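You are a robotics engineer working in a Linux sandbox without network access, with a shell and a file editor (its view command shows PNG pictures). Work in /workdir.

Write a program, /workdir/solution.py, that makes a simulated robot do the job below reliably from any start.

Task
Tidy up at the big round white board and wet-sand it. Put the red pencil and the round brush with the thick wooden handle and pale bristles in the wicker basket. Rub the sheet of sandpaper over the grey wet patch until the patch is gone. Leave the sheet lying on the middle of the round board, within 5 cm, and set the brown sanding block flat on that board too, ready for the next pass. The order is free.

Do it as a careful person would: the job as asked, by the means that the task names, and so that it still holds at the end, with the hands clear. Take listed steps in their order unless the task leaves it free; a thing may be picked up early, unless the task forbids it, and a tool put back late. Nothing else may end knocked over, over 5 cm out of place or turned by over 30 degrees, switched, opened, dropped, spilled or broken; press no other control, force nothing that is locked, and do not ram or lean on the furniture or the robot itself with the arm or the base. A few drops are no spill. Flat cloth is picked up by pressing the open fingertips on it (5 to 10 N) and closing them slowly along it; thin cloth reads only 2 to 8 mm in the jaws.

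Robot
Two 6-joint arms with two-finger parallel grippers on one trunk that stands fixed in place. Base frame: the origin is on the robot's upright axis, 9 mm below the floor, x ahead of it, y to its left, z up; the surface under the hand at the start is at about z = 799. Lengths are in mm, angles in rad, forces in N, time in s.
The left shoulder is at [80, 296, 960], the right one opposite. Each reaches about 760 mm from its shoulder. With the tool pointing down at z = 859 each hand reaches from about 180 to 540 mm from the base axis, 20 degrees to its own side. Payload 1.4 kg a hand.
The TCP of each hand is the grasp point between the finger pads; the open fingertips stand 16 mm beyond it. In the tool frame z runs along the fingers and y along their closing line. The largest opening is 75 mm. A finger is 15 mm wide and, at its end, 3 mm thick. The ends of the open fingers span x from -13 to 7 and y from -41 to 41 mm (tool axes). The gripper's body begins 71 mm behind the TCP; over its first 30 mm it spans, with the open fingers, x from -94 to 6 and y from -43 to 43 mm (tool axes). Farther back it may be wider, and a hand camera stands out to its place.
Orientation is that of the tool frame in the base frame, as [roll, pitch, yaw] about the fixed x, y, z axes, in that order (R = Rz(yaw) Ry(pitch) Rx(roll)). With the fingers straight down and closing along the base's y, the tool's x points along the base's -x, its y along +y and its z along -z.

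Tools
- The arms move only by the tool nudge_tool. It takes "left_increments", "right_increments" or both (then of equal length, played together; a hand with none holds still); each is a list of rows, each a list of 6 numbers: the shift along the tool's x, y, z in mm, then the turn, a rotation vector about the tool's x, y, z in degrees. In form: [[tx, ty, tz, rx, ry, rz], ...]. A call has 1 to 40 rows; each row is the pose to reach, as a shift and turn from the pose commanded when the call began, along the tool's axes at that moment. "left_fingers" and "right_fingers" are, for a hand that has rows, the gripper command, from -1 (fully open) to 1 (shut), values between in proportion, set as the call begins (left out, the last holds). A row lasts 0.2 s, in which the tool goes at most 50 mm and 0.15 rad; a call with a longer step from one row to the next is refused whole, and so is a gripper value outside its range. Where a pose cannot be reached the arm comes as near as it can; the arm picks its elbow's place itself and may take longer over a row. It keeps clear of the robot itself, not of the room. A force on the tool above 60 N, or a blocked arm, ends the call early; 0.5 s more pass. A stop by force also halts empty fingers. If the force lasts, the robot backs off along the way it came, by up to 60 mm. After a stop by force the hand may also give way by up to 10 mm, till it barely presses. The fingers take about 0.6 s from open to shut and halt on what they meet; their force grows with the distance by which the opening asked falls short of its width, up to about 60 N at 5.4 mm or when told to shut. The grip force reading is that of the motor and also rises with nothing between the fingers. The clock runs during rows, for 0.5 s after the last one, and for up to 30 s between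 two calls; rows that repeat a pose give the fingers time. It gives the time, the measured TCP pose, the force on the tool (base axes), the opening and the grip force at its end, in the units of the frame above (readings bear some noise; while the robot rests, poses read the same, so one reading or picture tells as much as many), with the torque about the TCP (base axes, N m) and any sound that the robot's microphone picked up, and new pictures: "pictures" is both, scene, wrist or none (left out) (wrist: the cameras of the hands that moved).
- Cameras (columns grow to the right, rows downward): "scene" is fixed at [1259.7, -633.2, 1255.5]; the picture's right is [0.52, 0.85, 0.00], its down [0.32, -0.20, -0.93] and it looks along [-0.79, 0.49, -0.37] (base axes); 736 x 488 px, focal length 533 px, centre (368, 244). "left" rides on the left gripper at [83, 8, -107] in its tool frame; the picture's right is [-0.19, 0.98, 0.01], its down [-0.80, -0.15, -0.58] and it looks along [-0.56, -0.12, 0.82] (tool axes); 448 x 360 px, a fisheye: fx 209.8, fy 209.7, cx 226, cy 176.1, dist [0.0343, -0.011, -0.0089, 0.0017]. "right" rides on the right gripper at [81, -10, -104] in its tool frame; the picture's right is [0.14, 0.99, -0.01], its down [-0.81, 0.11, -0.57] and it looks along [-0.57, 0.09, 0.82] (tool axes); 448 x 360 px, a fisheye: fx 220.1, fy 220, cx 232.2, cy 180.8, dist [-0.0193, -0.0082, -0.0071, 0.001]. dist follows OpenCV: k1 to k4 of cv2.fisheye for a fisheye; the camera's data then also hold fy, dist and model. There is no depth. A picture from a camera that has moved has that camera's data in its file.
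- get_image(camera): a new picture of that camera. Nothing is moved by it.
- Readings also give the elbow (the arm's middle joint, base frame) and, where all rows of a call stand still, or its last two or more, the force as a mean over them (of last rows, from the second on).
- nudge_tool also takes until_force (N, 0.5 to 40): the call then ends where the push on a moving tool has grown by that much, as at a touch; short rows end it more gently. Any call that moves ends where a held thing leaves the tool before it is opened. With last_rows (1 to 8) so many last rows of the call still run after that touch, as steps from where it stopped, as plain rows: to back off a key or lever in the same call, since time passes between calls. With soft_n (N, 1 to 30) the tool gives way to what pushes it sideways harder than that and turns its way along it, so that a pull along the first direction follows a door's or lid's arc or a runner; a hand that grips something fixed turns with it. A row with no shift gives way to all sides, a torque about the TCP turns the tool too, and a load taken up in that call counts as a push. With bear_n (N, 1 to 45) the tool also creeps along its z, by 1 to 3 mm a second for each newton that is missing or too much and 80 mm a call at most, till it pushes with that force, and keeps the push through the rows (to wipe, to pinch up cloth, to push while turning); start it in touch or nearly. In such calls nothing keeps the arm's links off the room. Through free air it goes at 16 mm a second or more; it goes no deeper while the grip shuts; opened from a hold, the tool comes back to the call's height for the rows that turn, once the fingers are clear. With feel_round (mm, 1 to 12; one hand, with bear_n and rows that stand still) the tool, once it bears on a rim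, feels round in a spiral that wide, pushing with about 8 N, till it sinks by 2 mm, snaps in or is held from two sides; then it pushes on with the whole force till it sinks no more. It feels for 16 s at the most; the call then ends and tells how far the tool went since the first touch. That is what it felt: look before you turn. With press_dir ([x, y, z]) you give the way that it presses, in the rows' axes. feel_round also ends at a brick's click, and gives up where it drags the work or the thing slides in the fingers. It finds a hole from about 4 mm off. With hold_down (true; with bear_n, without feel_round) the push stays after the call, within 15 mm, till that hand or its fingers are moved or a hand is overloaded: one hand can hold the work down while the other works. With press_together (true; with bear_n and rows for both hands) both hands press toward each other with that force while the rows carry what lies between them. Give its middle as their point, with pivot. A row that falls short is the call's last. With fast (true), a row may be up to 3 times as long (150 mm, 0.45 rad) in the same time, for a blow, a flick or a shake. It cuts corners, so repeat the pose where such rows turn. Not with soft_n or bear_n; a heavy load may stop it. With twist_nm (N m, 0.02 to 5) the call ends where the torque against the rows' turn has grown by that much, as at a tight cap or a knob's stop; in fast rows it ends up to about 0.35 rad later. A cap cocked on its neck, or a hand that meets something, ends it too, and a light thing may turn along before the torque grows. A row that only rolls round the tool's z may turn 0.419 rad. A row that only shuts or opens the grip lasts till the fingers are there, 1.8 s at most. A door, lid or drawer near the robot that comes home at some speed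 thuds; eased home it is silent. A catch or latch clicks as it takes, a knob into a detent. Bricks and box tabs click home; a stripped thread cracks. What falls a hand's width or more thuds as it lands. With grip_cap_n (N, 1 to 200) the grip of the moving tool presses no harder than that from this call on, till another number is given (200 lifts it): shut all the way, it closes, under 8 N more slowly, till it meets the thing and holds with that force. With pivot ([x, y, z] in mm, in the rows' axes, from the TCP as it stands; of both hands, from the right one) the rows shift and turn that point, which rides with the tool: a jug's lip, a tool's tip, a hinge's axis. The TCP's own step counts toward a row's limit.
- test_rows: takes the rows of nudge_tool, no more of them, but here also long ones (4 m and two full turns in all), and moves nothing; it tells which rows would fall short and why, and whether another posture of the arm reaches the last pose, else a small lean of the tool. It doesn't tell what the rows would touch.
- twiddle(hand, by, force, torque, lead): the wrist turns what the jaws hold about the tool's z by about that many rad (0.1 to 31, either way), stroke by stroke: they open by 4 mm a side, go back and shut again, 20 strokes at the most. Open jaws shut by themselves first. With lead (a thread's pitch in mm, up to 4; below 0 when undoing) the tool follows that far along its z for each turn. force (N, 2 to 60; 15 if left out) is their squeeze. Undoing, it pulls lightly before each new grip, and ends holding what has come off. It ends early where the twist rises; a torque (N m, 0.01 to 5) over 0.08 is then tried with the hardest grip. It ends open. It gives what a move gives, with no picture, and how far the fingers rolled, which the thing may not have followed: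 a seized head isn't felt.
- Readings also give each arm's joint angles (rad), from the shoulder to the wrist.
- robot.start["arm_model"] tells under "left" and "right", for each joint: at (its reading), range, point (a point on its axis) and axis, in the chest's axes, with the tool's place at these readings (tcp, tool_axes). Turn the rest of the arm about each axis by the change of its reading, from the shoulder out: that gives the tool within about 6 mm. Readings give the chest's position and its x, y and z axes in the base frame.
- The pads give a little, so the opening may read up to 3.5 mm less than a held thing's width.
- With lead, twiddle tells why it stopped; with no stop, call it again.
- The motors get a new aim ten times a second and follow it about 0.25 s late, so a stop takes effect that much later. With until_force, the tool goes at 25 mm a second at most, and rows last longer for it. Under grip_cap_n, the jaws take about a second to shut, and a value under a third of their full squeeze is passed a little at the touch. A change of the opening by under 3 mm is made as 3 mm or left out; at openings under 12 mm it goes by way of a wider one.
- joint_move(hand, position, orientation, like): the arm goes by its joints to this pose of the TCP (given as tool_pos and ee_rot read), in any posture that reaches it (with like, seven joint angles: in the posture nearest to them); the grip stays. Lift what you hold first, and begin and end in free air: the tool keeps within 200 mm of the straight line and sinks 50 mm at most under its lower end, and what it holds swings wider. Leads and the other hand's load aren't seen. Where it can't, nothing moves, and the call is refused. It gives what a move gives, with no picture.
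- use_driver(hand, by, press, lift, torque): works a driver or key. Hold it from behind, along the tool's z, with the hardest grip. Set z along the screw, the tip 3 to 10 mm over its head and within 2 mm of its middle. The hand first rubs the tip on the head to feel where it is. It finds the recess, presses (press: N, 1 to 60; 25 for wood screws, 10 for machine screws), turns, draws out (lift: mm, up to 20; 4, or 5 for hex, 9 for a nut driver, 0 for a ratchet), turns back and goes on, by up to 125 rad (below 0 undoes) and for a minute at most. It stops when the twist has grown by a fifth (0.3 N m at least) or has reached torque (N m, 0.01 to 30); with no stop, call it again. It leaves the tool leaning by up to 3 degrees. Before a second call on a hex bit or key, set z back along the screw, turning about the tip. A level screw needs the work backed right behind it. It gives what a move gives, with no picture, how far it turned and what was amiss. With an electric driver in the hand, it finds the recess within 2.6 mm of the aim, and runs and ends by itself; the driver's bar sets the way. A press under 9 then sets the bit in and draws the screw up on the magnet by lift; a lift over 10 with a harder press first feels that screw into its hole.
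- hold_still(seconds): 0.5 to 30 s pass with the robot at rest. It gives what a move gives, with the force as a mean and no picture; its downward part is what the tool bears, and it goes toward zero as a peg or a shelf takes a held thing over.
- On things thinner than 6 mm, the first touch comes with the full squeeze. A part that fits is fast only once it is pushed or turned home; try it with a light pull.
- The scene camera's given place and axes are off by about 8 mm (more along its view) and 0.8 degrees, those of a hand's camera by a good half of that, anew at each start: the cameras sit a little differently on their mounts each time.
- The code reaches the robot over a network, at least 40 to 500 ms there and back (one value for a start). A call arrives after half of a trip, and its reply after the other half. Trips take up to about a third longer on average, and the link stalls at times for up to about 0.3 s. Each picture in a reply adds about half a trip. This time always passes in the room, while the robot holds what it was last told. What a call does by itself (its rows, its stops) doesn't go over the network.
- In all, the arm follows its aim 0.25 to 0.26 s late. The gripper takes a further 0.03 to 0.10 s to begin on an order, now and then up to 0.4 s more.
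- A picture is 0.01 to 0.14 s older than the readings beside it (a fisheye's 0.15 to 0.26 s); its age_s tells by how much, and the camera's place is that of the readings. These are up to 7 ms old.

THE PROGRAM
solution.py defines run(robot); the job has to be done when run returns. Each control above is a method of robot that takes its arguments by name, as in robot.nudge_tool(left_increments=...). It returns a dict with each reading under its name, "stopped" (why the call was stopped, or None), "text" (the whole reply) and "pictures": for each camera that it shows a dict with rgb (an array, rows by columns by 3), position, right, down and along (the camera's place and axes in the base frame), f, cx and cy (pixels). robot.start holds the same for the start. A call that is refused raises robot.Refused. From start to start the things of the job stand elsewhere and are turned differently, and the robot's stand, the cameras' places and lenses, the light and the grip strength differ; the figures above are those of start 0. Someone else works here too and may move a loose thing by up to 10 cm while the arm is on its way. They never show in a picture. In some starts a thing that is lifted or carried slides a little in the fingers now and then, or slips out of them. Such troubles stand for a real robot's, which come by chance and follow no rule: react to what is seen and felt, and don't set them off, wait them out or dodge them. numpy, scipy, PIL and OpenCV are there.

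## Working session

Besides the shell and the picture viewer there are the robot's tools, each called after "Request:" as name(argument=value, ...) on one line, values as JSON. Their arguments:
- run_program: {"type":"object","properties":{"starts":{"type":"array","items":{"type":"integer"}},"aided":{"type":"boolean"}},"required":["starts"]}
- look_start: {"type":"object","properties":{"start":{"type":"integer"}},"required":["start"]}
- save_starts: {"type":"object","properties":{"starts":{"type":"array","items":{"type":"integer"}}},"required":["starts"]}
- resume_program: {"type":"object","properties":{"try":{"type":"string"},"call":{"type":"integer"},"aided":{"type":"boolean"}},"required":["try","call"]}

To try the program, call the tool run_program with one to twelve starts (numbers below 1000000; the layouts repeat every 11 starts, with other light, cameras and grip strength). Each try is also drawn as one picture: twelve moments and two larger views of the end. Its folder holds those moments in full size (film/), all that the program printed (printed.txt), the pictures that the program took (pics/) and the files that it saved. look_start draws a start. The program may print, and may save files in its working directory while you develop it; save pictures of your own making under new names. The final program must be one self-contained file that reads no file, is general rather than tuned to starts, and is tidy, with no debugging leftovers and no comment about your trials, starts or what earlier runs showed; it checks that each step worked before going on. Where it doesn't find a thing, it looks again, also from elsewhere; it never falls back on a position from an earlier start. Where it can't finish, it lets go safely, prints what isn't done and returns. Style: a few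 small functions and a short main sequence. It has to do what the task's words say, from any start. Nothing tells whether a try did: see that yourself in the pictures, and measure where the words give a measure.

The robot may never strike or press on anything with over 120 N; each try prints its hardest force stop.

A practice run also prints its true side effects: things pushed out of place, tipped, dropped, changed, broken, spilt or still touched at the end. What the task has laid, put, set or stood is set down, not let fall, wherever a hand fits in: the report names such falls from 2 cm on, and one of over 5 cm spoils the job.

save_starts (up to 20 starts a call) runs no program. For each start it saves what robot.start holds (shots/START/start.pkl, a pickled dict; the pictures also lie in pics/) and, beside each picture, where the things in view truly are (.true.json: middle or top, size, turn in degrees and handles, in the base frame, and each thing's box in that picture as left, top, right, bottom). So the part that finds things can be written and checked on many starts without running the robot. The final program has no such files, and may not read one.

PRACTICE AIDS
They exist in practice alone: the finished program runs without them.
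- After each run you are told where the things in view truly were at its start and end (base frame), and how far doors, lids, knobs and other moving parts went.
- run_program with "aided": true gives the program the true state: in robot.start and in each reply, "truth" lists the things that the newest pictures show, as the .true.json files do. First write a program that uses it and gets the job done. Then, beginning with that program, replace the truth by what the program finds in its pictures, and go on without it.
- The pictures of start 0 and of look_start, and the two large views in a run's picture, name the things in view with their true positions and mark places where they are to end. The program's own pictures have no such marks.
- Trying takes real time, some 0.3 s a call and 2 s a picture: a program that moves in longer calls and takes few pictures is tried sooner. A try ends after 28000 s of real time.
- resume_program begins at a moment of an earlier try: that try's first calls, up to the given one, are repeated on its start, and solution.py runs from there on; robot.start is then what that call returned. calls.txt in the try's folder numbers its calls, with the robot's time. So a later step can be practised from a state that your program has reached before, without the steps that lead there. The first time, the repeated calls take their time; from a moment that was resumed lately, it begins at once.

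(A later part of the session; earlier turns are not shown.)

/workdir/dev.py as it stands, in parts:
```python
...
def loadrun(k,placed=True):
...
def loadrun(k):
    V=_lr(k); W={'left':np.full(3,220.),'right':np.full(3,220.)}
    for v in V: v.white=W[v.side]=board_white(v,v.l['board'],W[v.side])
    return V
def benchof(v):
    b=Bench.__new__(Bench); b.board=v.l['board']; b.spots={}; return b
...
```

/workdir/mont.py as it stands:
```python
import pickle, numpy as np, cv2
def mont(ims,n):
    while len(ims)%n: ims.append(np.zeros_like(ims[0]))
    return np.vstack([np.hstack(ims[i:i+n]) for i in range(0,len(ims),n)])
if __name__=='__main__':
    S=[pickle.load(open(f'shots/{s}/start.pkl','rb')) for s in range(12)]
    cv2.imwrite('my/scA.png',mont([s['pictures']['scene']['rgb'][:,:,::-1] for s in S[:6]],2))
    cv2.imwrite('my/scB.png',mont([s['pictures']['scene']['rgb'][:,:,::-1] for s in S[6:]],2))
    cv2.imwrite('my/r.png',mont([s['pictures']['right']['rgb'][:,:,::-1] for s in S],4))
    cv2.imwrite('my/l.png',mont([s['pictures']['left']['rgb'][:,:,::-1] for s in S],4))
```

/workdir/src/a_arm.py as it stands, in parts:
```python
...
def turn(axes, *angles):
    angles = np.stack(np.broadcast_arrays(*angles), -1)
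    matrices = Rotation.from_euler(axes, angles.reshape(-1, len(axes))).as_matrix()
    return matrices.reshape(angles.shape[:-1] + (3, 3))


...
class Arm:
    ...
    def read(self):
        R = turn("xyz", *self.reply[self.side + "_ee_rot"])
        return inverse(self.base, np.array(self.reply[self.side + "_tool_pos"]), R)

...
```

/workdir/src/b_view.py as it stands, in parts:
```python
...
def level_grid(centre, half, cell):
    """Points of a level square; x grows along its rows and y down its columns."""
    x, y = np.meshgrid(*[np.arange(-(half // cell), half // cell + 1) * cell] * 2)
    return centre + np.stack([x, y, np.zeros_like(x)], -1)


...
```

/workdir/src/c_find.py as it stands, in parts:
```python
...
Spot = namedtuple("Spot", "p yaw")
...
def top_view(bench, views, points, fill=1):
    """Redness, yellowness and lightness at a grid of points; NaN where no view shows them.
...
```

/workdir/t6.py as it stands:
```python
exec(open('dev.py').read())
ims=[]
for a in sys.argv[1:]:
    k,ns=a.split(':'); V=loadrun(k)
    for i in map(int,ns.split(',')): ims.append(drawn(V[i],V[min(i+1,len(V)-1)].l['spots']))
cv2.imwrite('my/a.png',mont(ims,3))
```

Request:
run_program(starts=[22,100,101,102,103,104,105,106])

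```text
start 22: the program ran to its end; ended at 323 s after 173 calls; force stops 0; side effects: none; picture: runs/018_start22/film.png
truly, at the start (base frame, mm): pencil middle [544.0, -111.0, 828.0], turned 9.0 degrees; wicker basket middle [392.0, 159.0, 845.0], turned 98.0 degrees; round wax brush middle [556.0, 47.0, 818.0], turned -92.0 degrees; 220-grit sandpaper middle [426.0, -341.0, 825.0], its own corners [[494.0, -402.0, 824.0], [472.0, -263.0, 824.0], [358.0, -281.0, 824.0], [380.0, -420.0, 824.0]], 100% lying open; round board middle [535.0, -298.0, 811.0], turned 95.0 degrees; sanding block middle [352.0, -46.0, 814.0], turned -160.0 degrees; wood primer tin lid middle [449.0, 380.0, 899.0], turned 53.0 degrees; wood primer tin middle [449.0, 380.0, 848.0], turned 53.0 degrees; wax tin middle [385.0, 408.0, 931.0], turned 87.0 degrees; wax tin lid middle [385.0, 408.0, 964.0], turned 87.0 degrees; top coat tin lid middle [360.0, 442.0, 899.0], turned 75.0 degrees; top coat tin middle [360.0, 442.0, 848.0], turned 75.0 degrees; spray bottle middle [661.0, 190.0, 875.0], turned 95.0 degrees; teal paint jar lid middle [518.0, 478.0, 855.0], turned 108.0 degrees; spray head middle [670.0, 191.0, 962.0], turned 95.0 degrees; dryer heat switch middle [466.0, -576.0, 819.0], slid to 14.0 (shut 0.0, open 14.0)
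truly, at the end (base frame, mm): pencil middle [379.0, 140.0, 829.0], turned 5.0 degrees; wicker basket middle [379.0, 157.0, 845.0], turned 97.0 degrees; round wax brush middle [376.0, 163.0, 838.0], turned 1.0 degrees; 220-grit sandpaper middle [531.0, -293.0, 824.0], its own corners [[621.0, -278.0, 824.0], [499.0, -209.0, 824.0], [442.0, -309.0, 824.0], [564.0, -378.0, 824.0]], 100% lying open; round board middle [537.0, -301.0, 811.0], turned 95.0 degrees; sanding block middle [537.0, -450.0, 839.0], turned -180.0 degrees; wax tin lid middle [385.0, 408.0, 964.0], turned 87.0 degrees; wax tin middle [385.0, 408.0, 931.0], turned 87.0 degrees; top coat tin lid middle [360.0, 442.0, 899.0], turned 75.0 degrees; dark wax jar lid middle [351.0, 544.0, 874.0], turned -104.0 degrees; wood primer tin lid middle [449.0, 380.0, 899.0], turned 53.0 degrees; top coat tin middle [360.0, 442.0, 848.0], turned 75.0 degrees; dark wax jar middle [351.0, 544.0, 839.0], turned -104.0 degrees; wood primer tin middle [449.0, 380.0, 848.0], turned 53.0 degrees; teal paint jar lid middle [518.0, 478.0, 855.0], turned 108.0 degrees; teal paint jar middle [518.0, 478.0, 829.0], turned 108.0 degrees
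truly, parts that move: dryer heat switch slides from 0 (shut) to 14 (open) mm: 14 at the start, 14 to 14 on the way, 14 at the end; spray trigger turns from 0 (shut) to 18 (open) degrees: -0 at the start, -0 to -0 on the way, -0 at the end; dryer speed switch slides from 0 (shut) to 14 (open) mm: 0 at the start, 0 to 0 on the way, 0 at the end
Done: put the pencil in the basket
Done: put the round brush in the basket
Done: sand the wet patch away
Done: leave the sheet on the middle of the board
Done: set the sanding block on the board

start 100: the program ran to its end; ended at 400 s after 207 calls; force stops 0; side effects: none; picture: runs/018_start100/film.png
truly, at the start (base frame, mm): pencil middle [495.0, -595.0, 822.0], turned -2.0 degrees; wicker basket middle [423.0, -253.0, 839.0], turned 89.0 degrees; round wax brush middle [523.0, -451.0, 812.0], turned 164.0 degrees; 220-grit sandpaper middle [361.0, -761.0, 819.0], its own corners [[416.0, -832.0, 819.0], [421.0, -693.0, 819.0], [306.0, -689.0, 819.0], [301.0, -829.0, 819.0]], 100% lying open; round board middle [476.0, -738.0, 806.0], turned 84.0 degrees; sanding block middle [336.0, -444.0, 808.0], turned -179.0 degrees; cotton rag middle [466.0, 418.0, 794.0], its own corners [[579.0, 295.0, 794.0], [588.0, 520.0, 796.0], [367.0, 532.0, 794.0], [358.0, 307.0, 794.0]], 100% lying open; dark wax jar lid middle [483.0, 124.0, 861.0], turned -125.0 degrees; dark wax jar middle [483.0, 124.0, 829.0], turned -125.0 degrees; white paint jar lid middle [643.0, 221.0, 881.0], turned 55.0 degrees; white paint jar middle [643.0, 221.0, 839.0], turned 55.0 degrees; top coat tin lid middle [442.0, 22.0, 893.0], turned 64.0 degrees; top coat tin middle [442.0, 22.0, 843.0], turned 64.0 degrees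; rinse pot middle [672.0, 424.0, 847.0], turned 84.0 degrees; wax tin middle [460.0, -16.0, 925.0], turned 76.0 degrees; wax tin lid middle [460.0, -16.0, 958.0], turned 76.0 degrees
truly, at the end (base frame, mm): pencil middle [426.0, -265.0, 823.0], turned 29.0 degrees; wicker basket middle [423.0, -253.0, 839.0], turned 89.0 degrees; round wax brush middle [424.0, -239.0, 832.0], turned -153.0 degrees; 220-grit sandpaper middle [470.0, -724.0, 819.0], its own corners [[558.0, -745.0, 819.0], [474.0, -634.0, 819.0], [382.0, -703.0, 819.0], [466.0, -815.0, 819.0]], 100% lying open; round board middle [476.0, -738.0, 806.0], turned 84.0 degrees; sanding block middle [328.0, -743.0, 833.0], turned 105.0 degrees; wax tin lid middle [460.0, -16.0, 958.0], turned 76.0 degrees; wax tin middle [460.0, -16.0, 925.0], turned 76.0 degrees; top coat tin lid middle [442.0, 22.0, 893.0], turned 64.0 degrees; wood primer tin lid middle [518.0, -56.0, 893.0], turned 42.0 degrees; top coat tin middle [442.0, 22.0, 843.0], turned 64.0 degrees; wood primer tin middle [518.0, -56.0, 843.0], turned 42.0 degrees; cotton rag middle [466.0, 418.0, 794.0], its own corners [[579.0, 295.0, 794.0], [588.0, 520.0, 796.0], [367.0, 532.0, 794.0], [358.0, 307.0, 794.0]], 100% lying open; dark wax jar lid middle [483.0, 124.0, 861.0], turned -125.0 degrees; dark wax jar middle [483.0, 124.0, 829.0], turned -125.0 degrees; teal paint jar lid middle [595.0, 21.0, 850.0], turned 83.0 degrees
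truly, parts that move: spray trigger turns from 0 (shut) to 18 (open) degrees: -0 at the start, -0 to -0 on the way, -0 at the end; dryer speed switch slides from 0 (shut) to 14 (open) mm: 0 at the start, 0 to 0 on the way, 0 at the end; dryer heat switch slides from 0 (shut) to 14 (open) mm: 14 at the start, 14 to 14 on the way, 14 at the end
Done: put the pencil in the basket
Done: put the round brush in the basket
Done: sand the wet patch away
Done: leave the sheet on the middle of the board
Done: set the sanding block on the board

start 101: the program ran to its end; ended at 464 s after 258 calls; force stops 0; side effects: none; picture: runs/018_start101/film.png
truly, at the start (base frame, mm): pencil middle [537.0, -139.0, 824.0], turned -161.0 degrees; wicker basket middle [406.0, 170.0, 841.0], turned 103.0 degrees; round wax brush middle [604.0, 22.0, 814.0], turned 84.0 degrees; 220-grit sandpaper middle [433.0, -354.0, 821.0], its own corners [[500.0, -416.0, 820.0], [481.0, -277.0, 820.0], [367.0, -292.0, 820.0], [386.0, -431.0, 820.0]], 100% lying open; round board middle [543.0, -313.0, 807.0], turned 94.0 degrees; sanding block middle [366.0, -49.0, 810.0], turned 177.0 degrees; wood primer tin lid middle [473.0, 367.0, 895.0], turned 52.0 degrees; wood primer tin middle [473.0, 367.0, 844.0], turned 52.0 degrees; wax tin middle [410.0, 397.0, 927.0], turned 86.0 degrees; wax tin lid middle [410.0, 397.0, 960.0], turned 86.0 degrees; top coat tin lid middle [386.0, 431.0, 895.0], turned 74.0 degrees; top coat tin middle [386.0, 431.0, 844.0], turned 74.0 degrees; teal paint jar lid middle [540.0, 461.0, 851.0], turned 130.0 degrees; teal paint jar middle [540.0, 461.0, 825.0], turned 130.0 degrees; spray bottle middle [681.0, 173.0, 871.0], turned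 94.0 degrees; dryer heat switch middle [468.0, -589.0, 815.0], slid to 14.0 (shut 0.0, open 14.0)
truly, at the end (base frame, mm): pencil middle [397.0, 173.0, 824.0], turned -58.0 degrees; wicker basket middle [400.0, 178.0, 841.0], turned 101.0 degrees; round wax brush middle [400.0, 175.0, 838.0], turned 29.0 degrees; 220-grit sandpaper middle [486.0, -224.0, 820.0], its own corners [[575.0, -241.0, 820.0], [485.0, -133.0, 820.0], [397.0, -207.0, 820.0], [487.0, -314.0, 820.0]], 100% lying open; round board middle [543.0, -313.0, 807.0], turned 94.0 degrees; sanding block middle [412.0, -388.0, 835.0], turned 120.0 degrees; wax tin lid middle [410.0, 397.0, 960.0], turned 86.0 degrees; wax tin middle [410.0, 397.0, 927.0], turned 86.0 degrees; top coat tin lid middle [386.0, 431.0, 895.0], turned 74.0 degrees; top coat tin middle [386.0, 431.0, 844.0], turned 74.0 degrees; wood primer tin lid middle [473.0, 367.0, 895.0], turned 52.0 degrees; dark wax jar lid middle [471.0, 534.0, 863.0], turned -96.0 degrees; wood primer tin middle [473.0, 367.0, 844.0], turned 52.0 degrees; dark wax jar middle [471.0, 534.0, 831.0], turned -96.0 degrees; teal paint jar lid middle [540.0, 461.0, 851.0], turned 130.0 degrees; teal paint jar middle [540.0, 461.0, 825.0], turned 130.0 degrees
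truly, parts that move: dryer heat switch slides from 0 (shut) to 14 (open) mm: 14 at the start, 14 to 14 on the way, 14 at the end; spray trigger turns from 0 (shut) to 18 (open) degrees: -0 at the start, -0 to -0 on the way, -0 at the end; dryer speed switch slides from 0 (shut) to 14 (open) mm: 0 at the start, 0 to 0 on the way, 0 at the end
Looking again: the sheet was not found
Looking again: the sheet was not found
Looking again: the sheet was not found
Looking again: the sheet was not found
Looking again: the sheet was not found
Done: put the pencil in the basket
Done: put the round brush in the basket
Done: sand the wet patch away
NOT done: leave the sheet on the middle of the board
Done: set the sanding block on the board

start 102: the program ran to its end; ended at 279 s after 173 calls; force stops 0; side effects: none; picture: runs/018_start102/film.png
truly, at the start (base frame, mm): pencil middle [463.0, -210.0, 822.0], turned -11.0 degrees; wicker basket middle [349.0, 119.0, 838.0], turned 80.0 degrees; round wax brush middle [545.0, -28.0, 811.0], turned -89.0 degrees; 220-grit sandpaper middle [341.0, -403.0, 818.0], its own corners [[402.0, -470.0, 818.0], [394.0, -330.0, 818.0], [279.0, -337.0, 818.0], [287.0, -477.0, 818.0]], 100% lying open; round board middle [453.0, -370.0, 805.0], turned 89.0 degrees; sanding block middle [269.0, -95.0, 808.0], turned -1.0 degrees; wood primer tin lid middle [433.0, 313.0, 893.0], turned 47.0 degrees; teal paint jar lid middle [500.0, 370.0, 849.0], turned 84.0 degrees; wood primer tin middle [433.0, 313.0, 842.0], turned 47.0 degrees; teal paint jar middle [500.0, 370.0, 823.0], turned 84.0 degrees; wax tin middle [372.0, 347.0, 925.0], turned 81.0 degrees; wax tin lid middle [372.0, 347.0, 958.0], turned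 81.0 degrees; top coat tin lid middle [350.0, 383.0, 893.0], turned 69.0 degrees; top coat tin middle [350.0, 383.0, 842.0], turned 69.0 degrees; dark wax jar lid middle [428.0, 496.0, 861.0], turned -97.0 degrees; dark wax jar middle [428.0, 496.0, 829.0], turned -97.0 degrees
truly, at the end (base frame, mm): pencil middle [346.0, 122.0, 821.0], turned -48.0 degrees; wicker basket middle [346.0, 121.0, 838.0], turned 81.0 degrees; round wax brush middle [352.0, 112.0, 834.0], turned -154.0 degrees; 220-grit sandpaper middle [439.0, -361.0, 818.0], its own corners [[528.0, -374.0, 818.0], [434.0, -271.0, 818.0], [349.0, -348.0, 818.0], [443.0, -452.0, 818.0]], 100% lying open; round board middle [453.0, -370.0, 805.0], turned 89.0 degrees; sanding block middle [416.0, -514.0, 833.0], turned -16.0 degrees; wax tin lid middle [372.0, 347.0, 958.0], turned 81.0 degrees; wax tin middle [372.0, 347.0, 925.0], turned 81.0 degrees; top coat tin lid middle [350.0, 383.0, 893.0], turned 69.0 degrees; top coat tin middle [350.0, 383.0, 842.0], turned 69.0 degrees; wood primer tin lid middle [433.0, 313.0, 893.0], turned 47.0 degrees; dark wax jar lid middle [428.0, 496.0, 861.0], turned -97.0 degrees; dark wax jar middle [428.0, 496.0, 829.0], turned -97.0 degrees; wood primer tin middle [433.0, 313.0, 842.0], turned 47.0 degrees; teal paint jar lid middle [500.0, 370.0, 849.0], turned 84.0 degrees; teal paint jar middle [500.0, 370.0, 823.0], turned 84.0 degrees
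truly, parts that move: dryer heat switch slides from 0 (shut) to 14 (open) mm: 14 at the start, 14 to 14 on the way, 14 at the end; spray trigger turns from 0 (shut) to 18 (open) degrees: -0 at the start, -0 to -0 on the way, -0 at the end; dryer speed switch slides from 0 (shut) to 14 (open) mm: 0 at the start, 0 to 0 on the way, 0 at the end
Done: put the pencil in the basket
Done: put the round brush in the basket
Done: sand the wet patch away
Done: leave the sheet on the middle of the board
Done: set the sanding block on the board

start 103: the program ran to its end; ended at 657 s after 318 calls; force stops 0; side effects: none; picture: runs/018_start103/film.png
truly, at the start (base frame, mm): pencil middle [511.0, -191.0, 823.0], turned 156.0 degrees; wicker basket middle [367.0, 125.0, 840.0], turned 87.0 degrees; round wax brush middle [565.0, -26.0, 813.0], turned 79.0 degrees; 220-grit sandpaper middle [363.0, -387.0, 820.0], its own corners [[424.0, -454.0, 819.0], [417.0, -314.0, 819.0], [302.0, -320.0, 819.0], [309.0, -459.0, 819.0]], 100% lying open; round board middle [476.0, -355.0, 806.0], turned 89.0 degrees; sanding block middle [323.0, -84.0, 809.0], turned 175.0 degrees; wax tin middle [404.0, 363.0, 926.0], turned 81.0 degrees; wax tin lid middle [403.0, 363.0, 959.0], turned 81.0 degrees; top coat tin lid middle [382.0, 400.0, 894.0], turned 69.0 degrees; top coat tin middle [382.0, 400.0, 843.0], turned 69.0 degrees; wood primer tin lid middle [464.0, 328.0, 894.0], turned 47.0 degrees; wood primer tin middle [464.0, 328.0, 843.0], turned 47.0 degrees; teal paint jar lid middle [559.0, 418.0, 850.0], turned 71.0 degrees; dark wax jar lid middle [480.0, 505.0, 861.0], turned -162.0 degrees; teal paint jar middle [559.0, 418.0, 824.0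], turned 71.0 degrees; dark wax jar middle [480.0, 505.0, 830.0], turned -162.0 degrees
truly, at the end (base frame, mm): pencil middle [360.0, 118.0, 820.0], turned -62.0 degrees; wicker basket middle [362.0, 133.0, 840.0], turned 87.0 degrees; round wax brush middle [359.0, 134.0, 832.0], turned 31.0 degrees; 220-grit sandpaper middle [422.0, -261.0, 819.0], its own corners [[507.0, -291.0, 819.0], [434.0, -172.0, 819.0], [336.0, -232.0, 819.0], [409.0, -351.0, 819.0]], 100% lying open; round board middle [476.0, -355.0, 806.0], turned 89.0 degrees; sanding block middle [345.0, -432.0, 834.0], turned 120.0 degrees; wax tin lid middle [403.0, 363.0, 959.0], turned 81.0 degrees; wax tin middle [404.0, 363.0, 926.0], turned 81.0 degrees; top coat tin lid middle [382.0, 400.0, 894.0], turned 69.0 degrees; top coat tin middle [382.0, 400.0, 843.0], turned 69.0 degrees; wood primer tin lid middle [464.0, 328.0, 894.0], turned 47.0 degrees; dark wax jar lid middle [480.0, 505.0, 861.0], turned -162.0 degrees; wood primer tin middle [464.0, 328.0, 843.0], turned 47.0 degrees; dark wax jar middle [480.0, 505.0, 830.0], turned -162.0 degrees; teal paint jar lid middle [559.0, 418.0, 850.0], turned 71.0 degrees; teal paint jar middle [559.0, 418.0, 824.0], turned 71.0 degrees
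truly, parts that move: dryer heat switch slides from 0 (shut) to 14 (open) mm: 14 at the start, 14 to 14 on the way, 14 at the end; dryer speed switch slides from 0 (shut) to 14 (open) mm: 0 at the start, 0 to 0 on the way, 0 at the end; spray trigger turns from 0 (shut) to 18 (open) degrees: -0 at the start, -0 to -0 on the way, -0 at the end
Looking again: not seen to be done: put the pencil in the basket
Looking again: the pencil was not found
Looking again: the pencil was not found
Looking again: the pencil was not found
Looking again: the sheet was not found
Looking again: the sheet was not found
Looking again: the sheet was not found
Looking again: the sheet was not found
Looking again: the sheet was not found
NOT done: put the pencil in the basket
Done: put the round brush in the basket
Done: sand the wet patch away
NOT done: leave the sheet on the middle of the board
Done: set the sanding block on the board

start 104: the program ran to its end; ended at 490 s after 275 calls; force stops 0; side effects: none; picture: runs/018_start104/film.png
truly, at the start (base frame, mm): pencil middle [522.0, -239.0, 828.0], turned -146.0 degrees; wicker basket middle [427.0, 73.0, 845.0], turned 96.0 degrees; round wax brush middle [609.0, -40.0, 818.0], turned 79.0 degrees; 220-grit sandpaper middle [381.0, -415.0, 825.0], its own corners [[439.0, -484.0, 825.0], [439.0, -344.0, 825.0], [324.0, -345.0, 825.0], [324.0, -485.0, 825.0]], 100% lying open; round board middle [496.0, -388.0, 812.0], turned 86.0 degrees; sanding block middle [350.0, -110.0, 814.0], turned 166.0 degrees; top coat tin middle [435.0, 370.0, 849.0], turned 66.0 degrees; wax tin middle [455.0, 333.0, 931.0], turned 78.0 degrees; wax tin lid middle [455.0, 333.0, 964.0], turned 78.0 degrees;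 wood primer tin lid middle [514.0, 295.0, 899.0], turned 44.0 degrees; wood primer tin middle [514.0, 295.0, 849.0], turned 44.0 degrees; dark wax jar lid middle [495.0, 476.0, 864.0], turned -91.0 degrees; dark wax jar middle [495.0, 476.0, 834.0], turned -91.0 degrees; teal paint jar lid middle [602.0, 407.0, 856.0], turned 103.0 degrees; teal paint jar middle [602.0, 407.0, 830.0], turned 103.0 degrees; dryer heat switch middle [385.0, -653.0, 819.0], slid to 14.0 (shut 0.0, open 14.0)
truly, at the end (base frame, mm): pencil middle [420.0, 81.0, 823.0], turned -60.0 degrees; wicker basket middle [423.0, 73.0, 845.0], turned 93.0 degrees; round wax brush middle [406.0, 84.0, 842.0], turned -75.0 degrees; 220-grit sandpaper middle [487.0, -379.0, 825.0], its own corners [[576.0, -394.0, 825.0], [484.0, -289.0, 825.0], [397.0, -364.0, 825.0], [489.0, -470.0, 825.0]], 100% lying open; round board middle [496.0, -388.0, 812.0], turned 86.0 degrees; sanding block middle [499.0, -538.0, 839.0], turned 179.0 degrees; wax tin lid middle [455.0, 333.0, 964.0], turned 78.0 degrees; top coat tin lid middle [435.0, 370.0, 899.0], turned 66.0 degrees; wax tin middle [455.0, 333.0, 931.0], turned 78.0 degrees; top coat tin middle [435.0, 370.0, 849.0], turned 66.0 degrees; dark wax jar lid middle [495.0, 476.0, 864.0], turned -91.0 degrees; wood primer tin lid middle [514.0, 295.0, 899.0], turned 44.0 degrees; dark wax jar middle [495.0, 476.0, 834.0], turned -91.0 degrees; wood primer tin middle [514.0, 295.0, 849.0], turned 44.0 degrees; teal paint jar lid middle [602.0, 407.0, 856.0], turned 103.0 degrees; teal paint jar middle [602.0, 407.0, 830.0], turned 103.0 degrees
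truly, parts that move: dryer heat switch slides from 0 (shut) to 14 (open) mm: 14 at the start, 14 to 14 on the way, 14 at the end; spray trigger turns from 0 (shut) to 18 (open) degrees: -0 at the start, -0 to -0 on the way, -0 at the end; dryer speed switch slides from 0 (shut) to 14 (open) mm: 0 at the start, 0 to 0 on the way, 0 at the end
Looking again: the brush was not found
Looking again: no way to grasp the brush
Looking again: could not line up with the brush
Done: put the pencil in the basket
Done: put the round brush in the basket
Done: sand the wet patch away
Done: leave the sheet on the middle of the board
Done: set the sanding block on the board

start 105: the program ran to its end; ended at 571 s after 267 calls; force stops 0; side effects: none; picture: runs/018_start105/film.png
truly, at the start (base frame, mm): pencil middle [514.0, -154.0, 819.0], turned 26.0 degrees; wicker basket middle [392.0, 181.0, 835.0], turned 89.0 degrees; round wax brush middle [581.0, 44.0, 808.0], turned 103.0 degrees; 220-grit sandpaper middle [402.0, -355.0, 815.0], its own corners [[465.0, -420.0, 815.0], [453.0, -280.0, 815.0], [338.0, -290.0, 815.0], [350.0, -429.0, 815.0]], 100% lying open; round board middle [513.0, -319.0, 802.0], turned 91.0 degrees; sanding block middle [305.0, -33.0, 805.0], turned 21.0 degrees; wood primer tin lid middle [478.0, 363.0, 890.0], turned 49.0 degrees; wood primer tin middle [478.0, 363.0, 839.0], turned 49.0 degrees; wax tin middle [416.0, 396.0, 922.0], turned 83.0 degrees; wax tin lid middle [416.0, 396.0, 954.0], turned 83.0 degrees; top coat tin lid middle [394.0, 432.0, 890.0], turned 71.0 degrees; top coat tin middle [394.0, 432.0, 839.0], turned 71.0 degrees; spray bottle middle [675.0, 158.0, 866.0], turned 91.0 degrees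; dryer heat switch middle [424.0, -592.0, 809.0], slid to 14.0 (shut 0.0, open 14.0); dark wax jar lid middle [431.0, 525.0, 862.0], turned -136.0 degrees; spray head middle [684.0, 158.0, 953.0], turned 91.0 degrees
truly, at the end (base frame, mm): pencil middle [401.0, 190.0, 820.0], turned 148.0 degrees; wicker basket middle [392.0, 181.0, 835.0], turned 89.0 degrees; round wax brush middle [385.0, 174.0, 830.0], turned 137.0 degrees; 220-grit sandpaper middle [435.0, -214.0, 815.0], its own corners [[517.0, -252.0, 815.0], [456.0, -126.0, 815.0], [353.0, -175.0, 815.0], [413.0, -301.0, 815.0]], 100% lying open; round board middle [513.0, -320.0, 802.0], turned 91.0 degrees; sanding block middle [389.0, -391.0, 830.0], turned -60.0 degrees; wax tin lid middle [416.0, 396.0, 954.0], turned 83.0 degrees; wax tin middle [416.0, 396.0, 922.0], turned 83.0 degrees; top coat tin lid middle [394.0, 432.0, 890.0], turned 71.0 degrees; top coat tin middle [394.0, 432.0, 839.0], turned 71.0 degrees; dark wax jar lid middle [431.0, 525.0, 862.0], turned -136.0 degrees; wood primer tin lid middle [478.0, 363.0, 890.0], turned 49.0 degrees; dark wax jar middle [431.0, 525.0, 828.0], turned -136.0 degrees; wood primer tin middle [478.0, 363.0, 839.0], turned 49.0 degrees; teal paint jar lid middle [549.0, 498.0, 846.0], turned 140.0 degrees; teal paint jar middle [549.0, 498.0, 820.0], turned 140.0 degrees
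truly, parts that move: dryer heat switch slides from 0 (shut) to 14 (open) mm: 14 at the start, 14 to 14 on the way, 14 at the end; spray trigger turns from 0 (shut) to 18 (open) degrees: -0 at the start, -0 to -0 on the way, -0 at the end; dryer speed switch slides from 0 (shut) to 14 (open) mm: 0 at the start, 0 to 0 on the way, 0 at the end
Looking again: not seen to be done: put the pencil in the basket
Looking again: the sheet was not found
Looking again: the sheet was not found
Looking again: the sheet was not found
Looking again: the sheet was not found
Looking again: the sheet was not found
Done: put the pencil in the basket
Done: put the round brush in the basket
Done: sand the wet patch away
NOT done: leave the sheet on the middle of the board
Done: set the sanding block on the board

start 106: the program ran to its end; ended at 422 s after 231 calls; force stops 0; side effects: none; picture: runs/018_start106/film.png
truly, at the start (base frame, mm): pencil middle [504.0, -128.0, 825.0], turned 24.0 degrees; wicker basket middle [348.0, 150.0, 842.0], turned -12.0 degrees; round wax brush middle [572.0, 26.0, 815.0], turned -97.0 degrees; 220-grit sandpaper middle [387.0, -343.0, 822.0], its own corners [[452.0, -407.0, 822.0], [437.0, -268.0, 822.0], [323.0, -280.0, 822.0], [337.0, -419.0, 822.0]], 100% lying open; round board middle [499.0, -306.0, 809.0], turned 92.0 degrees; sanding block middle [329.0, -52.0, 812.0], turned -173.0 degrees; wood primer tin lid middle [450.0, 376.0, 897.0], turned 50.0 degrees; wood primer tin middle [450.0, 376.0, 846.0], turned 50.0 degrees; wax tin middle [388.0, 408.0, 929.0], turned 84.0 degrees; wax tin lid middle [388.0, 408.0, 961.0], turned 84.0 degrees; spray bottle middle [651.0, 175.0, 873.0], turned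 92.0 degrees; top coat tin middle [365.0, 443.0, 846.0], turned 72.0 degrees; spray head middle [660.0, 175.0, 960.0], turned 92.0 degrees; teal paint jar lid middle [530.0, 509.0, 853.0], turned 81.0 degrees; teal paint jar middle [530.0, 509.0, 827.0], turned 81.0 degrees; spray trigger middle [686.0, 176.0, 940.0], turned to -0.0 degrees (shut 0.0, open 18.0)
truly, at the end (base frame, mm): pencil middle [356.0, 125.0, 825.0], turned -46.0 degrees; wicker basket middle [353.0, 122.0, 842.0], turned -18.0 degrees; round wax brush middle [359.0, 116.0, 839.0], turned -154.0 degrees; 220-grit sandpaper middle [477.0, -307.0, 822.0], its own corners [[568.0, -310.0, 822.0], [462.0, -217.0, 822.0], [387.0, -304.0, 822.0], [492.0, -396.0, 822.0]], 100% lying open; round board middle [499.0, -306.0, 809.0], turned 92.0 degrees; sanding block middle [378.0, -3.0, 812.0], turned -173.0 degrees; wax tin lid middle [388.0, 408.0, 961.0], turned 84.0 degrees; wax tin middle [388.0, 408.0, 929.0], turned 84.0 degrees; top coat tin lid middle [365.0, 443.0, 897.0], turned 72.0 degrees; dark wax jar lid middle [354.0, 536.0, 864.0], turned -126.0 degrees; top coat tin middle [365.0, 443.0, 846.0], turned 72.0 degrees; wood primer tin lid middle [450.0, 376.0, 897.0], turned 50.0 degrees; dark wax jar middle [354.0, 536.0, 832.0], turned -126.0 degrees; wood primer tin middle [450.0, 376.0, 846.0], turned 50.0 degrees; teal paint jar lid middle [530.0, 509.0, 853.0], turned 81.0 degrees; teal paint jar middle [530.0, 509.0, 827.0], turned 81.0 degrees
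truly, parts that move: spray trigger turns from 0 (shut) to 18 (open) degrees: -0 at the start, -0 to -0 on the way, -0 at the end; dryer heat switch slides from 0 (shut) to 14 (open) mm: 14 at the start, 14 to 14 on the way, 14 at the end; dryer speed switch slides from 0 (shut) to 14 (open) mm: 0 at the start, 0 to 0 on the way, 0 at the end
Looking again: stopped in row 6 (right hand): the held thing left the tool; the commanded pose is now the measured one
Looking again: the fingers did not get down beside the block
Looking again: the block was not found
Looking again: the block was not found
Looking again: the block was not found
Done: put the pencil in the basket
Done: put the round brush in the basket
Done: sand the wet patch away
Done: leave the sheet on the middle of the board
NOT done: set the sanding block on the board
```

```bash
cd /workdir && for s in 101 103 105; do echo "=== $s"; grep -E "search sheet|find_patch|TROUBLE" runs/018_start$s/out.txt | cut -c1-110 | tail -24 | grep -v "find_patch None"; done; grep -E "search block|TROUBLE" runs/018_start106/out.txt | cut -c1-110
```

```text
=== 101
# search sheet v20 reach 140 fit 0.37 NONE
# search sheet v21 reach 140 fit 0.57 [ 502.3 -219.1  820.4] 129 from centre [-0.3  6.6]
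# search sheet v22 reach 140 fit 0.43 NONE
# search sheet v25 reach 700 fit 0.78 [ 501.3 -222.2  818. ] 130 from centre [-55.   89.4]
# search sheet v30 reach 140 fit 0.49 [ 499.1 -219.7  818. ] 129 from centre [-2.2  2.5]
# search sheet v31 reach 140 fit 0.38 NONE
# search sheet v34 reach 700 fit 0.78 [ 501.9 -224.3  819.8] 130 from centre [-54.4  90.3]
# search sheet v39 reach 140 fit 0.54 [ 499.  -221.8  819.8] 129 from centre [-2.8  2.5]
# search sheet v40 reach 140 fit 0.38 NONE
# search sheet v43 reach 700 fit 0.78 [ 501.3 -224.   819.4] 130 from centre [-55.   89.7]
# search sheet v48 reach 140 fit 0.52 [ 501.  -219.3  819.4] 129 from centre [-0.3  4.7]
# search sheet v49 reach 140 fit 0.40 NONE
# search sheet v52 reach 700 fit 0.78 [ 501.3 -222.4  817.5] 130 from centre [-55.3  89.4]
# search sheet v57 reach 140 fit 0.52 [ 500.9 -217.7  817.5] 129 from centre [-0.3  4.7]
# search sheet v58 reach 140 fit 0.38 NONE
# search sheet v61 reach 700 fit 0.78 [ 501.6 -224.4  819.3] 129 from centre [-54.7  90.3]
# search sheet v68 reach 140 fit 0.61 [ 502.3 -225.4  819.3] 130 from centre [ 0.6 -0.9]
# search sheet v72 reach 700 fit 0.78 [ 501.4 -224.   819.5] 129 from centre [-55.   89.7]
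=== 103
# search sheet v48 reach 140 fit 0.38 NONE
# search sheet v49 reach 140 fit 0.58 [ 424.2 -258.5  815. ] 119 from centre [-0.9  1.6]
# search sheet v50 reach 140 fit 0.44 NONE
# search sheet v53 reach 700 fit 0.78 [ 416.6 -260.4  812.7] 121 from centre [-51.2  95. ]
# search sheet v58 reach 140 fit 0.57 [ 420.3 -261.   812.7] 119 from centre [ 3.8 -0.6]
# search sheet v59 reach 140 fit 0.44 NONE
# search sheet v62 reach 700 fit 0.79 [ 415.9 -260.4  814.4] 121 from centre [-51.6  94.7]
# search sheet v67 reach 140 fit 0.56 [ 416.8 -257.   814.4] 120 from centre [0.9 3.4]
# search sheet v68 reach 140 fit 0.44 NONE
# search sheet v71 reach 700 fit 0.78 [ 416.6 -258.   814.3] 120 from centre [-50.   95.3]
# search sheet v76 reach 140 fit 0.57 [ 419.4 -258.9  814.3] 121 from centre [ 2.8 -0.9]
# search sheet v77 reach 140 fit 0.45 NONE
# search sheet v80 reach 700 fit 0.79 [ 417.1 -260.3  812.3] 121 from centre [-50.9  95. ]
# search sheet v85 reach 140 fit 0.56 [ 417.4 -256.9  812.3] 120 from centre [0.3 3.4]
# search sheet v86 reach 140 fit 0.43 NONE
# search sheet v89 reach 700 fit 0.79 [ 415.9 -260.1  814. ] 121 from centre [-51.6  94.7]
# search sheet v96 reach 140 fit 0.58 [ 420.  -259.5  814. ] 121 from centre [4.1 0.6]
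# search sheet v100 reach 700 fit 0.78 [ 416.4 -258.4  814.9] 120 from centre [-50.3  95. ]
=== 105
# search sheet v24 reach 140 fit 0.62 [ 409.2 -305.6  811.7] 101 from centre [-1.9 -2.2]
# search sheet v25 reach 140 fit 0.49 [ 425.6 -258.   811.7] 107 from centre [-0.9 -1.6]
# search sheet v26 reach 140 fit 0.43 NONE
# search sheet v27 reach 140 fit 0.52 [ 436.8 -210.4  811.7] 116 from centre [-2.2 -0.6]
# search sheet v28 reach 140 fit 0.36 NONE
# search sheet v31 reach 700 fit 0.77 [ 433.8 -212.9  810.9] 116 from centre [-77.5 105.9]
# search sheet v36 reach 140 fit 0.46 [ 432.3 -207.9  810.9] 115 from centre [-1.6  5. ]
# search sheet v37 reach 140 fit 0.34 NONE
# search sheet v40 reach 700 fit 0.76 [ 435.3 -211.9  812.3] 114 from centre [-75.6 107.2]
# search sheet v45 reach 140 fit 0.45 [ 434.  -206.9  812.3] 115 from centre [-1.2  5. ]
# search sheet v46 reach 140 fit 0.36 NONE
# search sheet v49 reach 700 fit 0.77 [ 433.3 -210.7  812.4] 117 from centre [-78.1 107.5]
# search sheet v54 reach 140 fit 0.44 NONE
# search sheet v57 reach 700 fit 0.78 [ 434.3 -211.8  810.4] 114 from centre [-76.9 106.6]
# search sheet v62 reach 140 fit 0.44 NONE
# search sheet v65 reach 700 fit 0.76 [ 435.1 -212.1  811.7] 114 from centre [-75.6 106.9]
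# search sheet v72 reach 140 fit 0.57 [ 435.8 -212.7  811.7] 116 from centre [ 0.6 -0.6]
# search sheet v76 reach 700 fit 0.78 [ 433.  -211.7  812.7] 116 from centre [-77.8 106.2]
# search block v2 reach 700 fit 0.63 [308.8 -51.6 807.8] 6 from centre [-169.4  254.1]
# search block v11 reach 700 fit 0.66 [308.2 -50.7 809.3] 6 from centre [-168.4  255.6]
# search block v38 reach 140 fit 0.66 [312.6 -47.3 809.3] 6 from centre [4.4 3.4]
# search block v39 reach 140 fit 0.45 [362.3   6.4 809.3] 6 from centre [49.7 53.8]
# search block v40 reach 140 fit 0.57 [360.1   0.5 809.3] 6 from centre [-2.2 -5.9]
# search block v41 reach 140 fit 0.55 [361.6   2.4 809.3] 6 from centre [1.6 1.9]
# search block v44 reach 700 fit 0.33 NONE
# search block v51 reach 700 fit 0.34 NONE
# search block v58 reach 700 fit 0.36 NONE
# search block v65 reach 700 fit 0.35 NONE
```

```bash
cd /workdir && python3 t6.py 18_101:20,21,22 18_105:26,27,28 18_106:39,41,46
```

```text
(no output)
```

View /workdir/my/a.png

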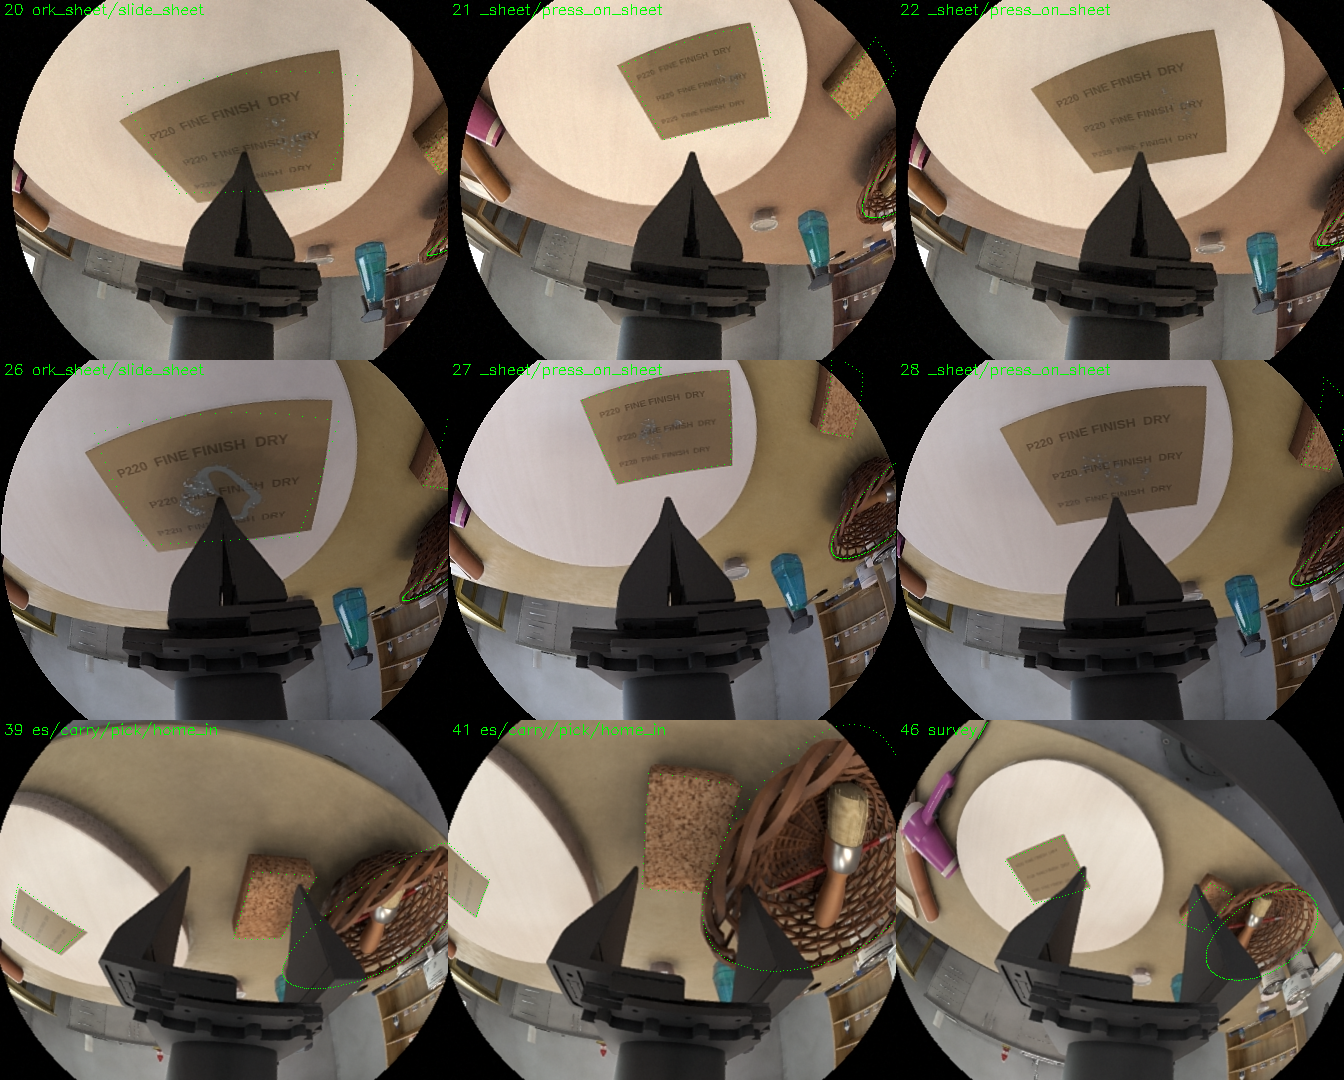

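```bash
cd /workdir && cat > t9.py <<'EOF'
exec(open('dev.py').read())
for k in ['18_101','18_103','18_105','18_22','18_100','18_102','18_104','18_106']:
    V=loadrun(k); out=[]
    for v in V:
        if 'slide_sheet' in v.tag and 'sheet' in v.l['spots']:
            s=Spot(*(V[v.n+1].l['spots'].get('sheet') or v.l['spots']['sheet'])); b=benchof(v)
            g=level_grid(s.p,100,2); c=top_view(b,[v],g); loc=abs((g-s.p)@turn('Z',s.yaw))
            m=(loc[...,0]<60)&(loc[...,1]<48)&((loc[...,0]>50)|(loc[...,1]>38))&~np.isnan(c[...,0]); c=c[m]
            out.append(np.percentile(np.c_[np.degrees(np.arctan2(c[:,1],c[:,0])),np.hypot(c[:,0],c[:,1]),c[:,2]],[10,90],axis=0))
    out=np.array(out); print(k,len(out),np.round(out[:,0].min(0),2).tolist(),np.round(out[:,1].max(0),2).tolist())
EOF
python3 t9.py; grep -c "search sheet.*NONE" runs/018_*/out.txt; sed -n '/search block v41/,/TROUBLE\|survey/p' runs/018_start106/out.txt | cut -c1-170 | head -20
```

```text
18_101 16 [-154.34, 0.07, -0.91] [74.57, 0.34, -0.34]
18_103 16 [-159.31, 0.08, -0.9] [78.21, 0.36, -0.31]
18_105 13 [-151.34, 0.07, -0.87] [71.75, 0.4, -0.27]
18_22 13 [-142.75, 0.12, -0.74] [75.05, 0.38, -0.23]
18_100 21 [-101.71, 0.02, -0.77] [169.53, 0.32, -0.04]
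18_102 13 [-144.01, 0.08, -0.75] [73.46, 0.28, -0.25]
18_104 19 [-137.42, 0.09, -0.79] [75.2, 0.3, -0.27]
18_106 13 [-150.24, 0.09, -0.67] [73.79, 0.31, -0.24]
runs/018_start100/out.txt:1
runs/018_start101/out.txt:6
runs/018_start102/out.txt:0
runs/018_start103/out.txt:6
runs/018_start104/out.txt:3
runs/018_start105/out.txt:6
runs/018_start106/out.txt:0
runs/018_start22/out.txt:0
# search block v41 reach 140 fit 0.55 [361.6   2.4 809.3] 6 from centre [1.6 1.9]
# home_in block right cost 12.7 [360.2   2.2 817.3] zaxis [  9.8   1.1 -56.1] pitch 10
  r do_chores/carry/pick/settle t286 [364.2  12.8 868.4] e [ 3.9 10.5 16.3] F [-4.8, -3.5, 2.1] w 74.9 
  r do_chores/carry/pick/settle t286 [361.5  10.5 861.9] e [ 4.3 16.3  9.9] F [2.0, 3.7, 1.7] w 74.9 
  r do_chores/carry/pick/settle t287 [358.9   3.3 857.9] e [ 2.6 15.7  5.7] F [3.2, 5.2, 1.9] w 74.9 
  r do_chores/carry/pick/sink t288 [359.2   4.4 855.4] e [ 2.4 17.2  8.3] F [1.9, 5.0, 2.6] w 74.9 
  r do_chores/carry/pick/sink t289 [359.7   3.5 853. ] e [ 2.5 17.2 10.9] F [1.3, 2.9, 2.9] w 74.9 
  r do_chores/carry/pick/sink t290 [360.3   4.2 850.3] e [ 3.  18.  13.3] F [0.2, 2.3, 3.5] w 74.9 
  r do_chores/carry/pick/sink t290 [360.9   4.8 847.8] e [ 3.6 18.5 16. ] F [0.2, 1.8, 3.1] w 74.9 
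  r clear_hands/rise t292 [ 366.    -1.8 1031.8] e [ 8.8 11.9  4.2] F [-8.8, -7.3, -9.4] w 74.8 
  r survey/park t296 [ 288.2 -423.7 1049. ] e [-0.   1.2 -0.1] F [2.1, 0.9, 1.0] w 74.8 
```

```bash
cd /workdir && grep -E "search pencil|home_in" runs/018_start103/out.txt | cut -c1-130 | head -24; echo; grep -E "search brush|home_in|search basket" runs/018_start104/out.txt | cut -c1-130 | head -40
```

```text
# search pencil v2 reach 70 fit 0.03 NONE
# search pencil v2 reach 700 fit 0.74 [ 502.9 -186.7  817.9] 154 from centre [ 35.6 168.1]
  r do_chores/carry/pick/home_in/travel t51 [ 501.3 -186.7  963.5] e [-1.7 -0.   3.6] F [-7.3, -0.9, -1.8] w 36.0 
  r do_chores/carry/pick/home_in/look/snap t52 [ 501.3 -186.7  963.5] e [-1.7 -0.   3.6] F [-7.5, -0.5, -2.9] w 36.0 
# search pencil v7 reach 140 fit 0.76 [ 506.1 -193.   817.9] 157 from centre [ 3.1 -6.2]
  r do_chores/carry/pick/home_in t54 [ 507.  -190.2  867.5] e [0.9 2.9 7.6] F [7.6, 2.5, 3.2] w 36.0 
  r do_chores/carry/pick/home_in/look/snap t55 [ 506.4 -190.1  866.2] e [0.3 3.  6.3] F [-0.7, 0.6, 0.4] w 36.0 
# search pencil v8 reach 140 fit 0.69 [ 497.3 -190.5  817.9] 155 from centre [-8.8  2.5]
# home_in pencil right cost 0.3 [ 497.3 -190.5  829.9] zaxis [  0.  -0. -57.] pitch 0
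# search pencil v10 reach 70 fit 0.25 NONE
# search pencil v13 reach 70 fit 0.14 NONE
# search pencil v13 reach 700 fit 0.23 NONE
# search pencil v20 reach 70 fit 0.30 NONE
# search pencil v20 reach 700 fit 0.27 NONE
# search pencil v27 reach 70 fit 0.29 NONE
# search pencil v27 reach 700 fit 0.29 NONE
# search pencil v34 reach 70 fit 0.23 NONE
# search pencil v34 reach 700 fit 0.23 NONE
  r do_chores/carry/pick/home_in/travel t278 [542.2 -56.2 943.9] e [-1.4  0.7  6.5] F [-5.8, -3.2, -1.8] w 64.1 
  r do_chores/carry/pick/home_in/look/snap t279 [542.2 -56.2 943.9] e [-1.4  0.7  6.5] F [-5.5, -3.2, -1.3] w 64.1 
  r do_chores/carry/pick/home_in t281 [559.5 -35.2 876.4] e [-0.5  2.1  5.8] F [2.7, 1.7, 2.0] w 64.1 
  r do_chores/carry/pick/home_in/look/snap t282 [559.5 -35.3 876.3] e [-0.5  2.   5.7] F [1.6, 0.4, 0.5] w 64.1 
# home_in brush right cost 2.5 [561.  -34.6 810.7] zaxis [ 17.   11.4 -53.2] pitch 15
# search pencil v53 reach 70 fit 0.19 NONE

# search basket v2 reach 700 fit 0.69 [424.4  75.5 839.7] 4 from centre [-64.1 463.1]
# search brush v2 reach 70 fit 0.16 NONE
# search brush v2 reach 700 fit 0.66 [608.9 -35.1 813.7] 76 from centre [120.4 352.6]
  r do_chores/carry/pick/home_in/travel t43 [ 510.1 -238.   969. ] e [-1.5  1.9  3.3] F [-4.2, -0.8, -1.1] w 35.9 
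  r do_chores/carry/pick/home_in/look/snap t44 [ 510.1 -238.   969. ] e [-1.5  1.9  3.3] F [-4.7, -0.3, -1.1] w 35.9 
  r do_chores/carry/pick/home_in t46 [ 512.5 -239.4  872.1] e [1.6 2.4 6.4] F [6.5, 1.1, 1.3] w 35.9 
  r do_chores/carry/pick/home_in/look/snap t47 [ 512.4 -239.6  871.9] e [1.5 2.2 6.2] F [1.3, 1.1, 1.1] w 35.9 
# home_in pencil right cost 0.2 [ 510.  -243.9  835.7] zaxis [  0.   0. -57.] pitch 0
# search basket v9 reach 140 fit 0.61 [424.1  82.  839.7] 3 from centre [-0.3  6.6]
  r do_chores/carry/pick/home_in/travel t80 [ 582.1 -104.7  938.3] e [-0.9 -3.1  0.1] F [-5.5, -1.4, -1.9] w 64.4 
  r do_chores/carry/pick/home_in/look/snap t81 [ 582.1 -104.6  938.3] e [-0.9 -3.   0.1] F [-5.5, -1.7, -0.7] w 64.4 
# search brush v11 reach 140 fit 0.66 [606.7 -35.6 813.7] 77 from centre [-2.2 -0.5]
  r do_chores/carry/pick/home_in t83 [596.8 -82.3 879.1] e [ 0.3 -2.5  4.5] F [-8.7, -3.8, -0.7] w 64.4 
  r do_chores/carry/pick/home_in/look/snap t84 [596.8 -82.3 879.1] e [ 0.3 -2.5  4.5] F [-7.3, -2.4, -0.9] w 64.4 
# search brush v12 reach 140 fit 0.39 NONE
# home_in TROUBLE the brush was not found
# search basket v15 reach 700 fit 0.69 [416.5  75.2 841.2] 1 from centre [-70.9 463.1]
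# search brush v15 reach 70 fit 0.29 NONE
# search brush v15 reach 700 fit 0.59 [641.1  77.8 815.2] 82 from centre [153.7 465.8]
  r do_chores/carry/pick/home_in/travel t128 [604.7   0.7 937.3] e [-2.5  0.5  4.6] F [-7.9, -2.8, -1.4] w 64.0 
  r do_chores/carry/pick/home_in/look/snap t128 [604.7   0.7 937.3] e [-2.5  0.5  4.6] F [-6.5, -3.5, -2.2] w 64.0 
# search brush v20 reach 140 fit 0.66 [646.2  91.3 815.2] 93 from centre [ 5.1 13.5]
# home_in TROUBLE no way to grasp the brush
# search basket v23 reach 700 fit 0.71 [414.4  76.  839.8] -5 from centre [-74.1 463.1]
# search brush v23 reach 70 fit 0.27 NONE
# search brush v23 reach 700 fit 0.51 [640.5  75.2 813.8] 86 from centre [152.1 462.3]
  l do_chores/carry/pick/home_in/travel t177 [608.   51.9 938.5] e [0.4 2.9 0.8] F [9.8, -5.1, 2.0] w 64.0 
  l do_chores/carry/pick/home_in/look/snap t178 [607.5  50.9 937.5] e [-0.1  1.9 -0.2] F [4.0, -1.2, 1.2] w 64.0 
# search brush v28 reach 140 fit 0.74 [647.9  84.9 813.8] 91 from centre [7.4 9.7]
  l do_chores/carry/pick/home_in/travel t181 [613.7 130.7 926. ] e [ -2.6   0.3 -10.6] F [8.7, -2.5, 0.1] w 64.0 
  l do_chores/carry/pick/home_in/look/snap t182 [613.7 130.7 925.8] e [ -2.6   0.3 -10.8] F [8.4, -2.2, 0.9] w 64.0 
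# search brush v29 reach 140 fit 0.66 [646.8  87.9 813.8] 90 from centre [-1.   2.9]
  l do_chores/carry/pick/home_in t184 [643.  118.5 881.9] e [-1.3  5.1  4.3] F [-8.9, 2.9, 0.0] w 64.0 
  l do_chores/carry/pick/home_in/look/snap t184 [642.9 118.6 881.9] e [-1.4  5.2  4.3] F [-7.2, 2.2, -0.6] w 64.0 
# search brush v30 reach 140 fit 0.53 [643.6  85.8 813.8] 88 from centre [-3.2 -2. ]
  l do_chores/carry/pick/home_in/travel t187 [610.3  58.7 942.4] e [-1.2  0.2  4.8] F [-8.4, 4.0, -2.0] w 64.0 
  l do_chores/carry/pick/home_in/look/snap t188 [610.3  58.7 942.5] e [-1.2  0.2  4.9] F [-5.5, 3.7, -1.2] w 64.0 
# search brush v31 reach 140 fit 0.75 [648.4  84.9 813.8] 92 from centre [ 4.8 -0.9]
  l do_chores/carry/pick/home_in/travel t191 [615.7 131.  928.8] e [-0.8  1.  -7.9] F [7.3, -2.7, 1.5] w 64.0 
  l do_chores/carry/pick/home_in/look/snap t192 [615.7 131.  928.8] e [-0.8  1.  -7.9] F [7.6, -3.6, 1.1] w 64.0 
```

```bash
cd /workdir && python3 t6.py 18_103:10,16,17 18_104:12,20,30 18_106:45,47,48
```

```text
(no output)
```

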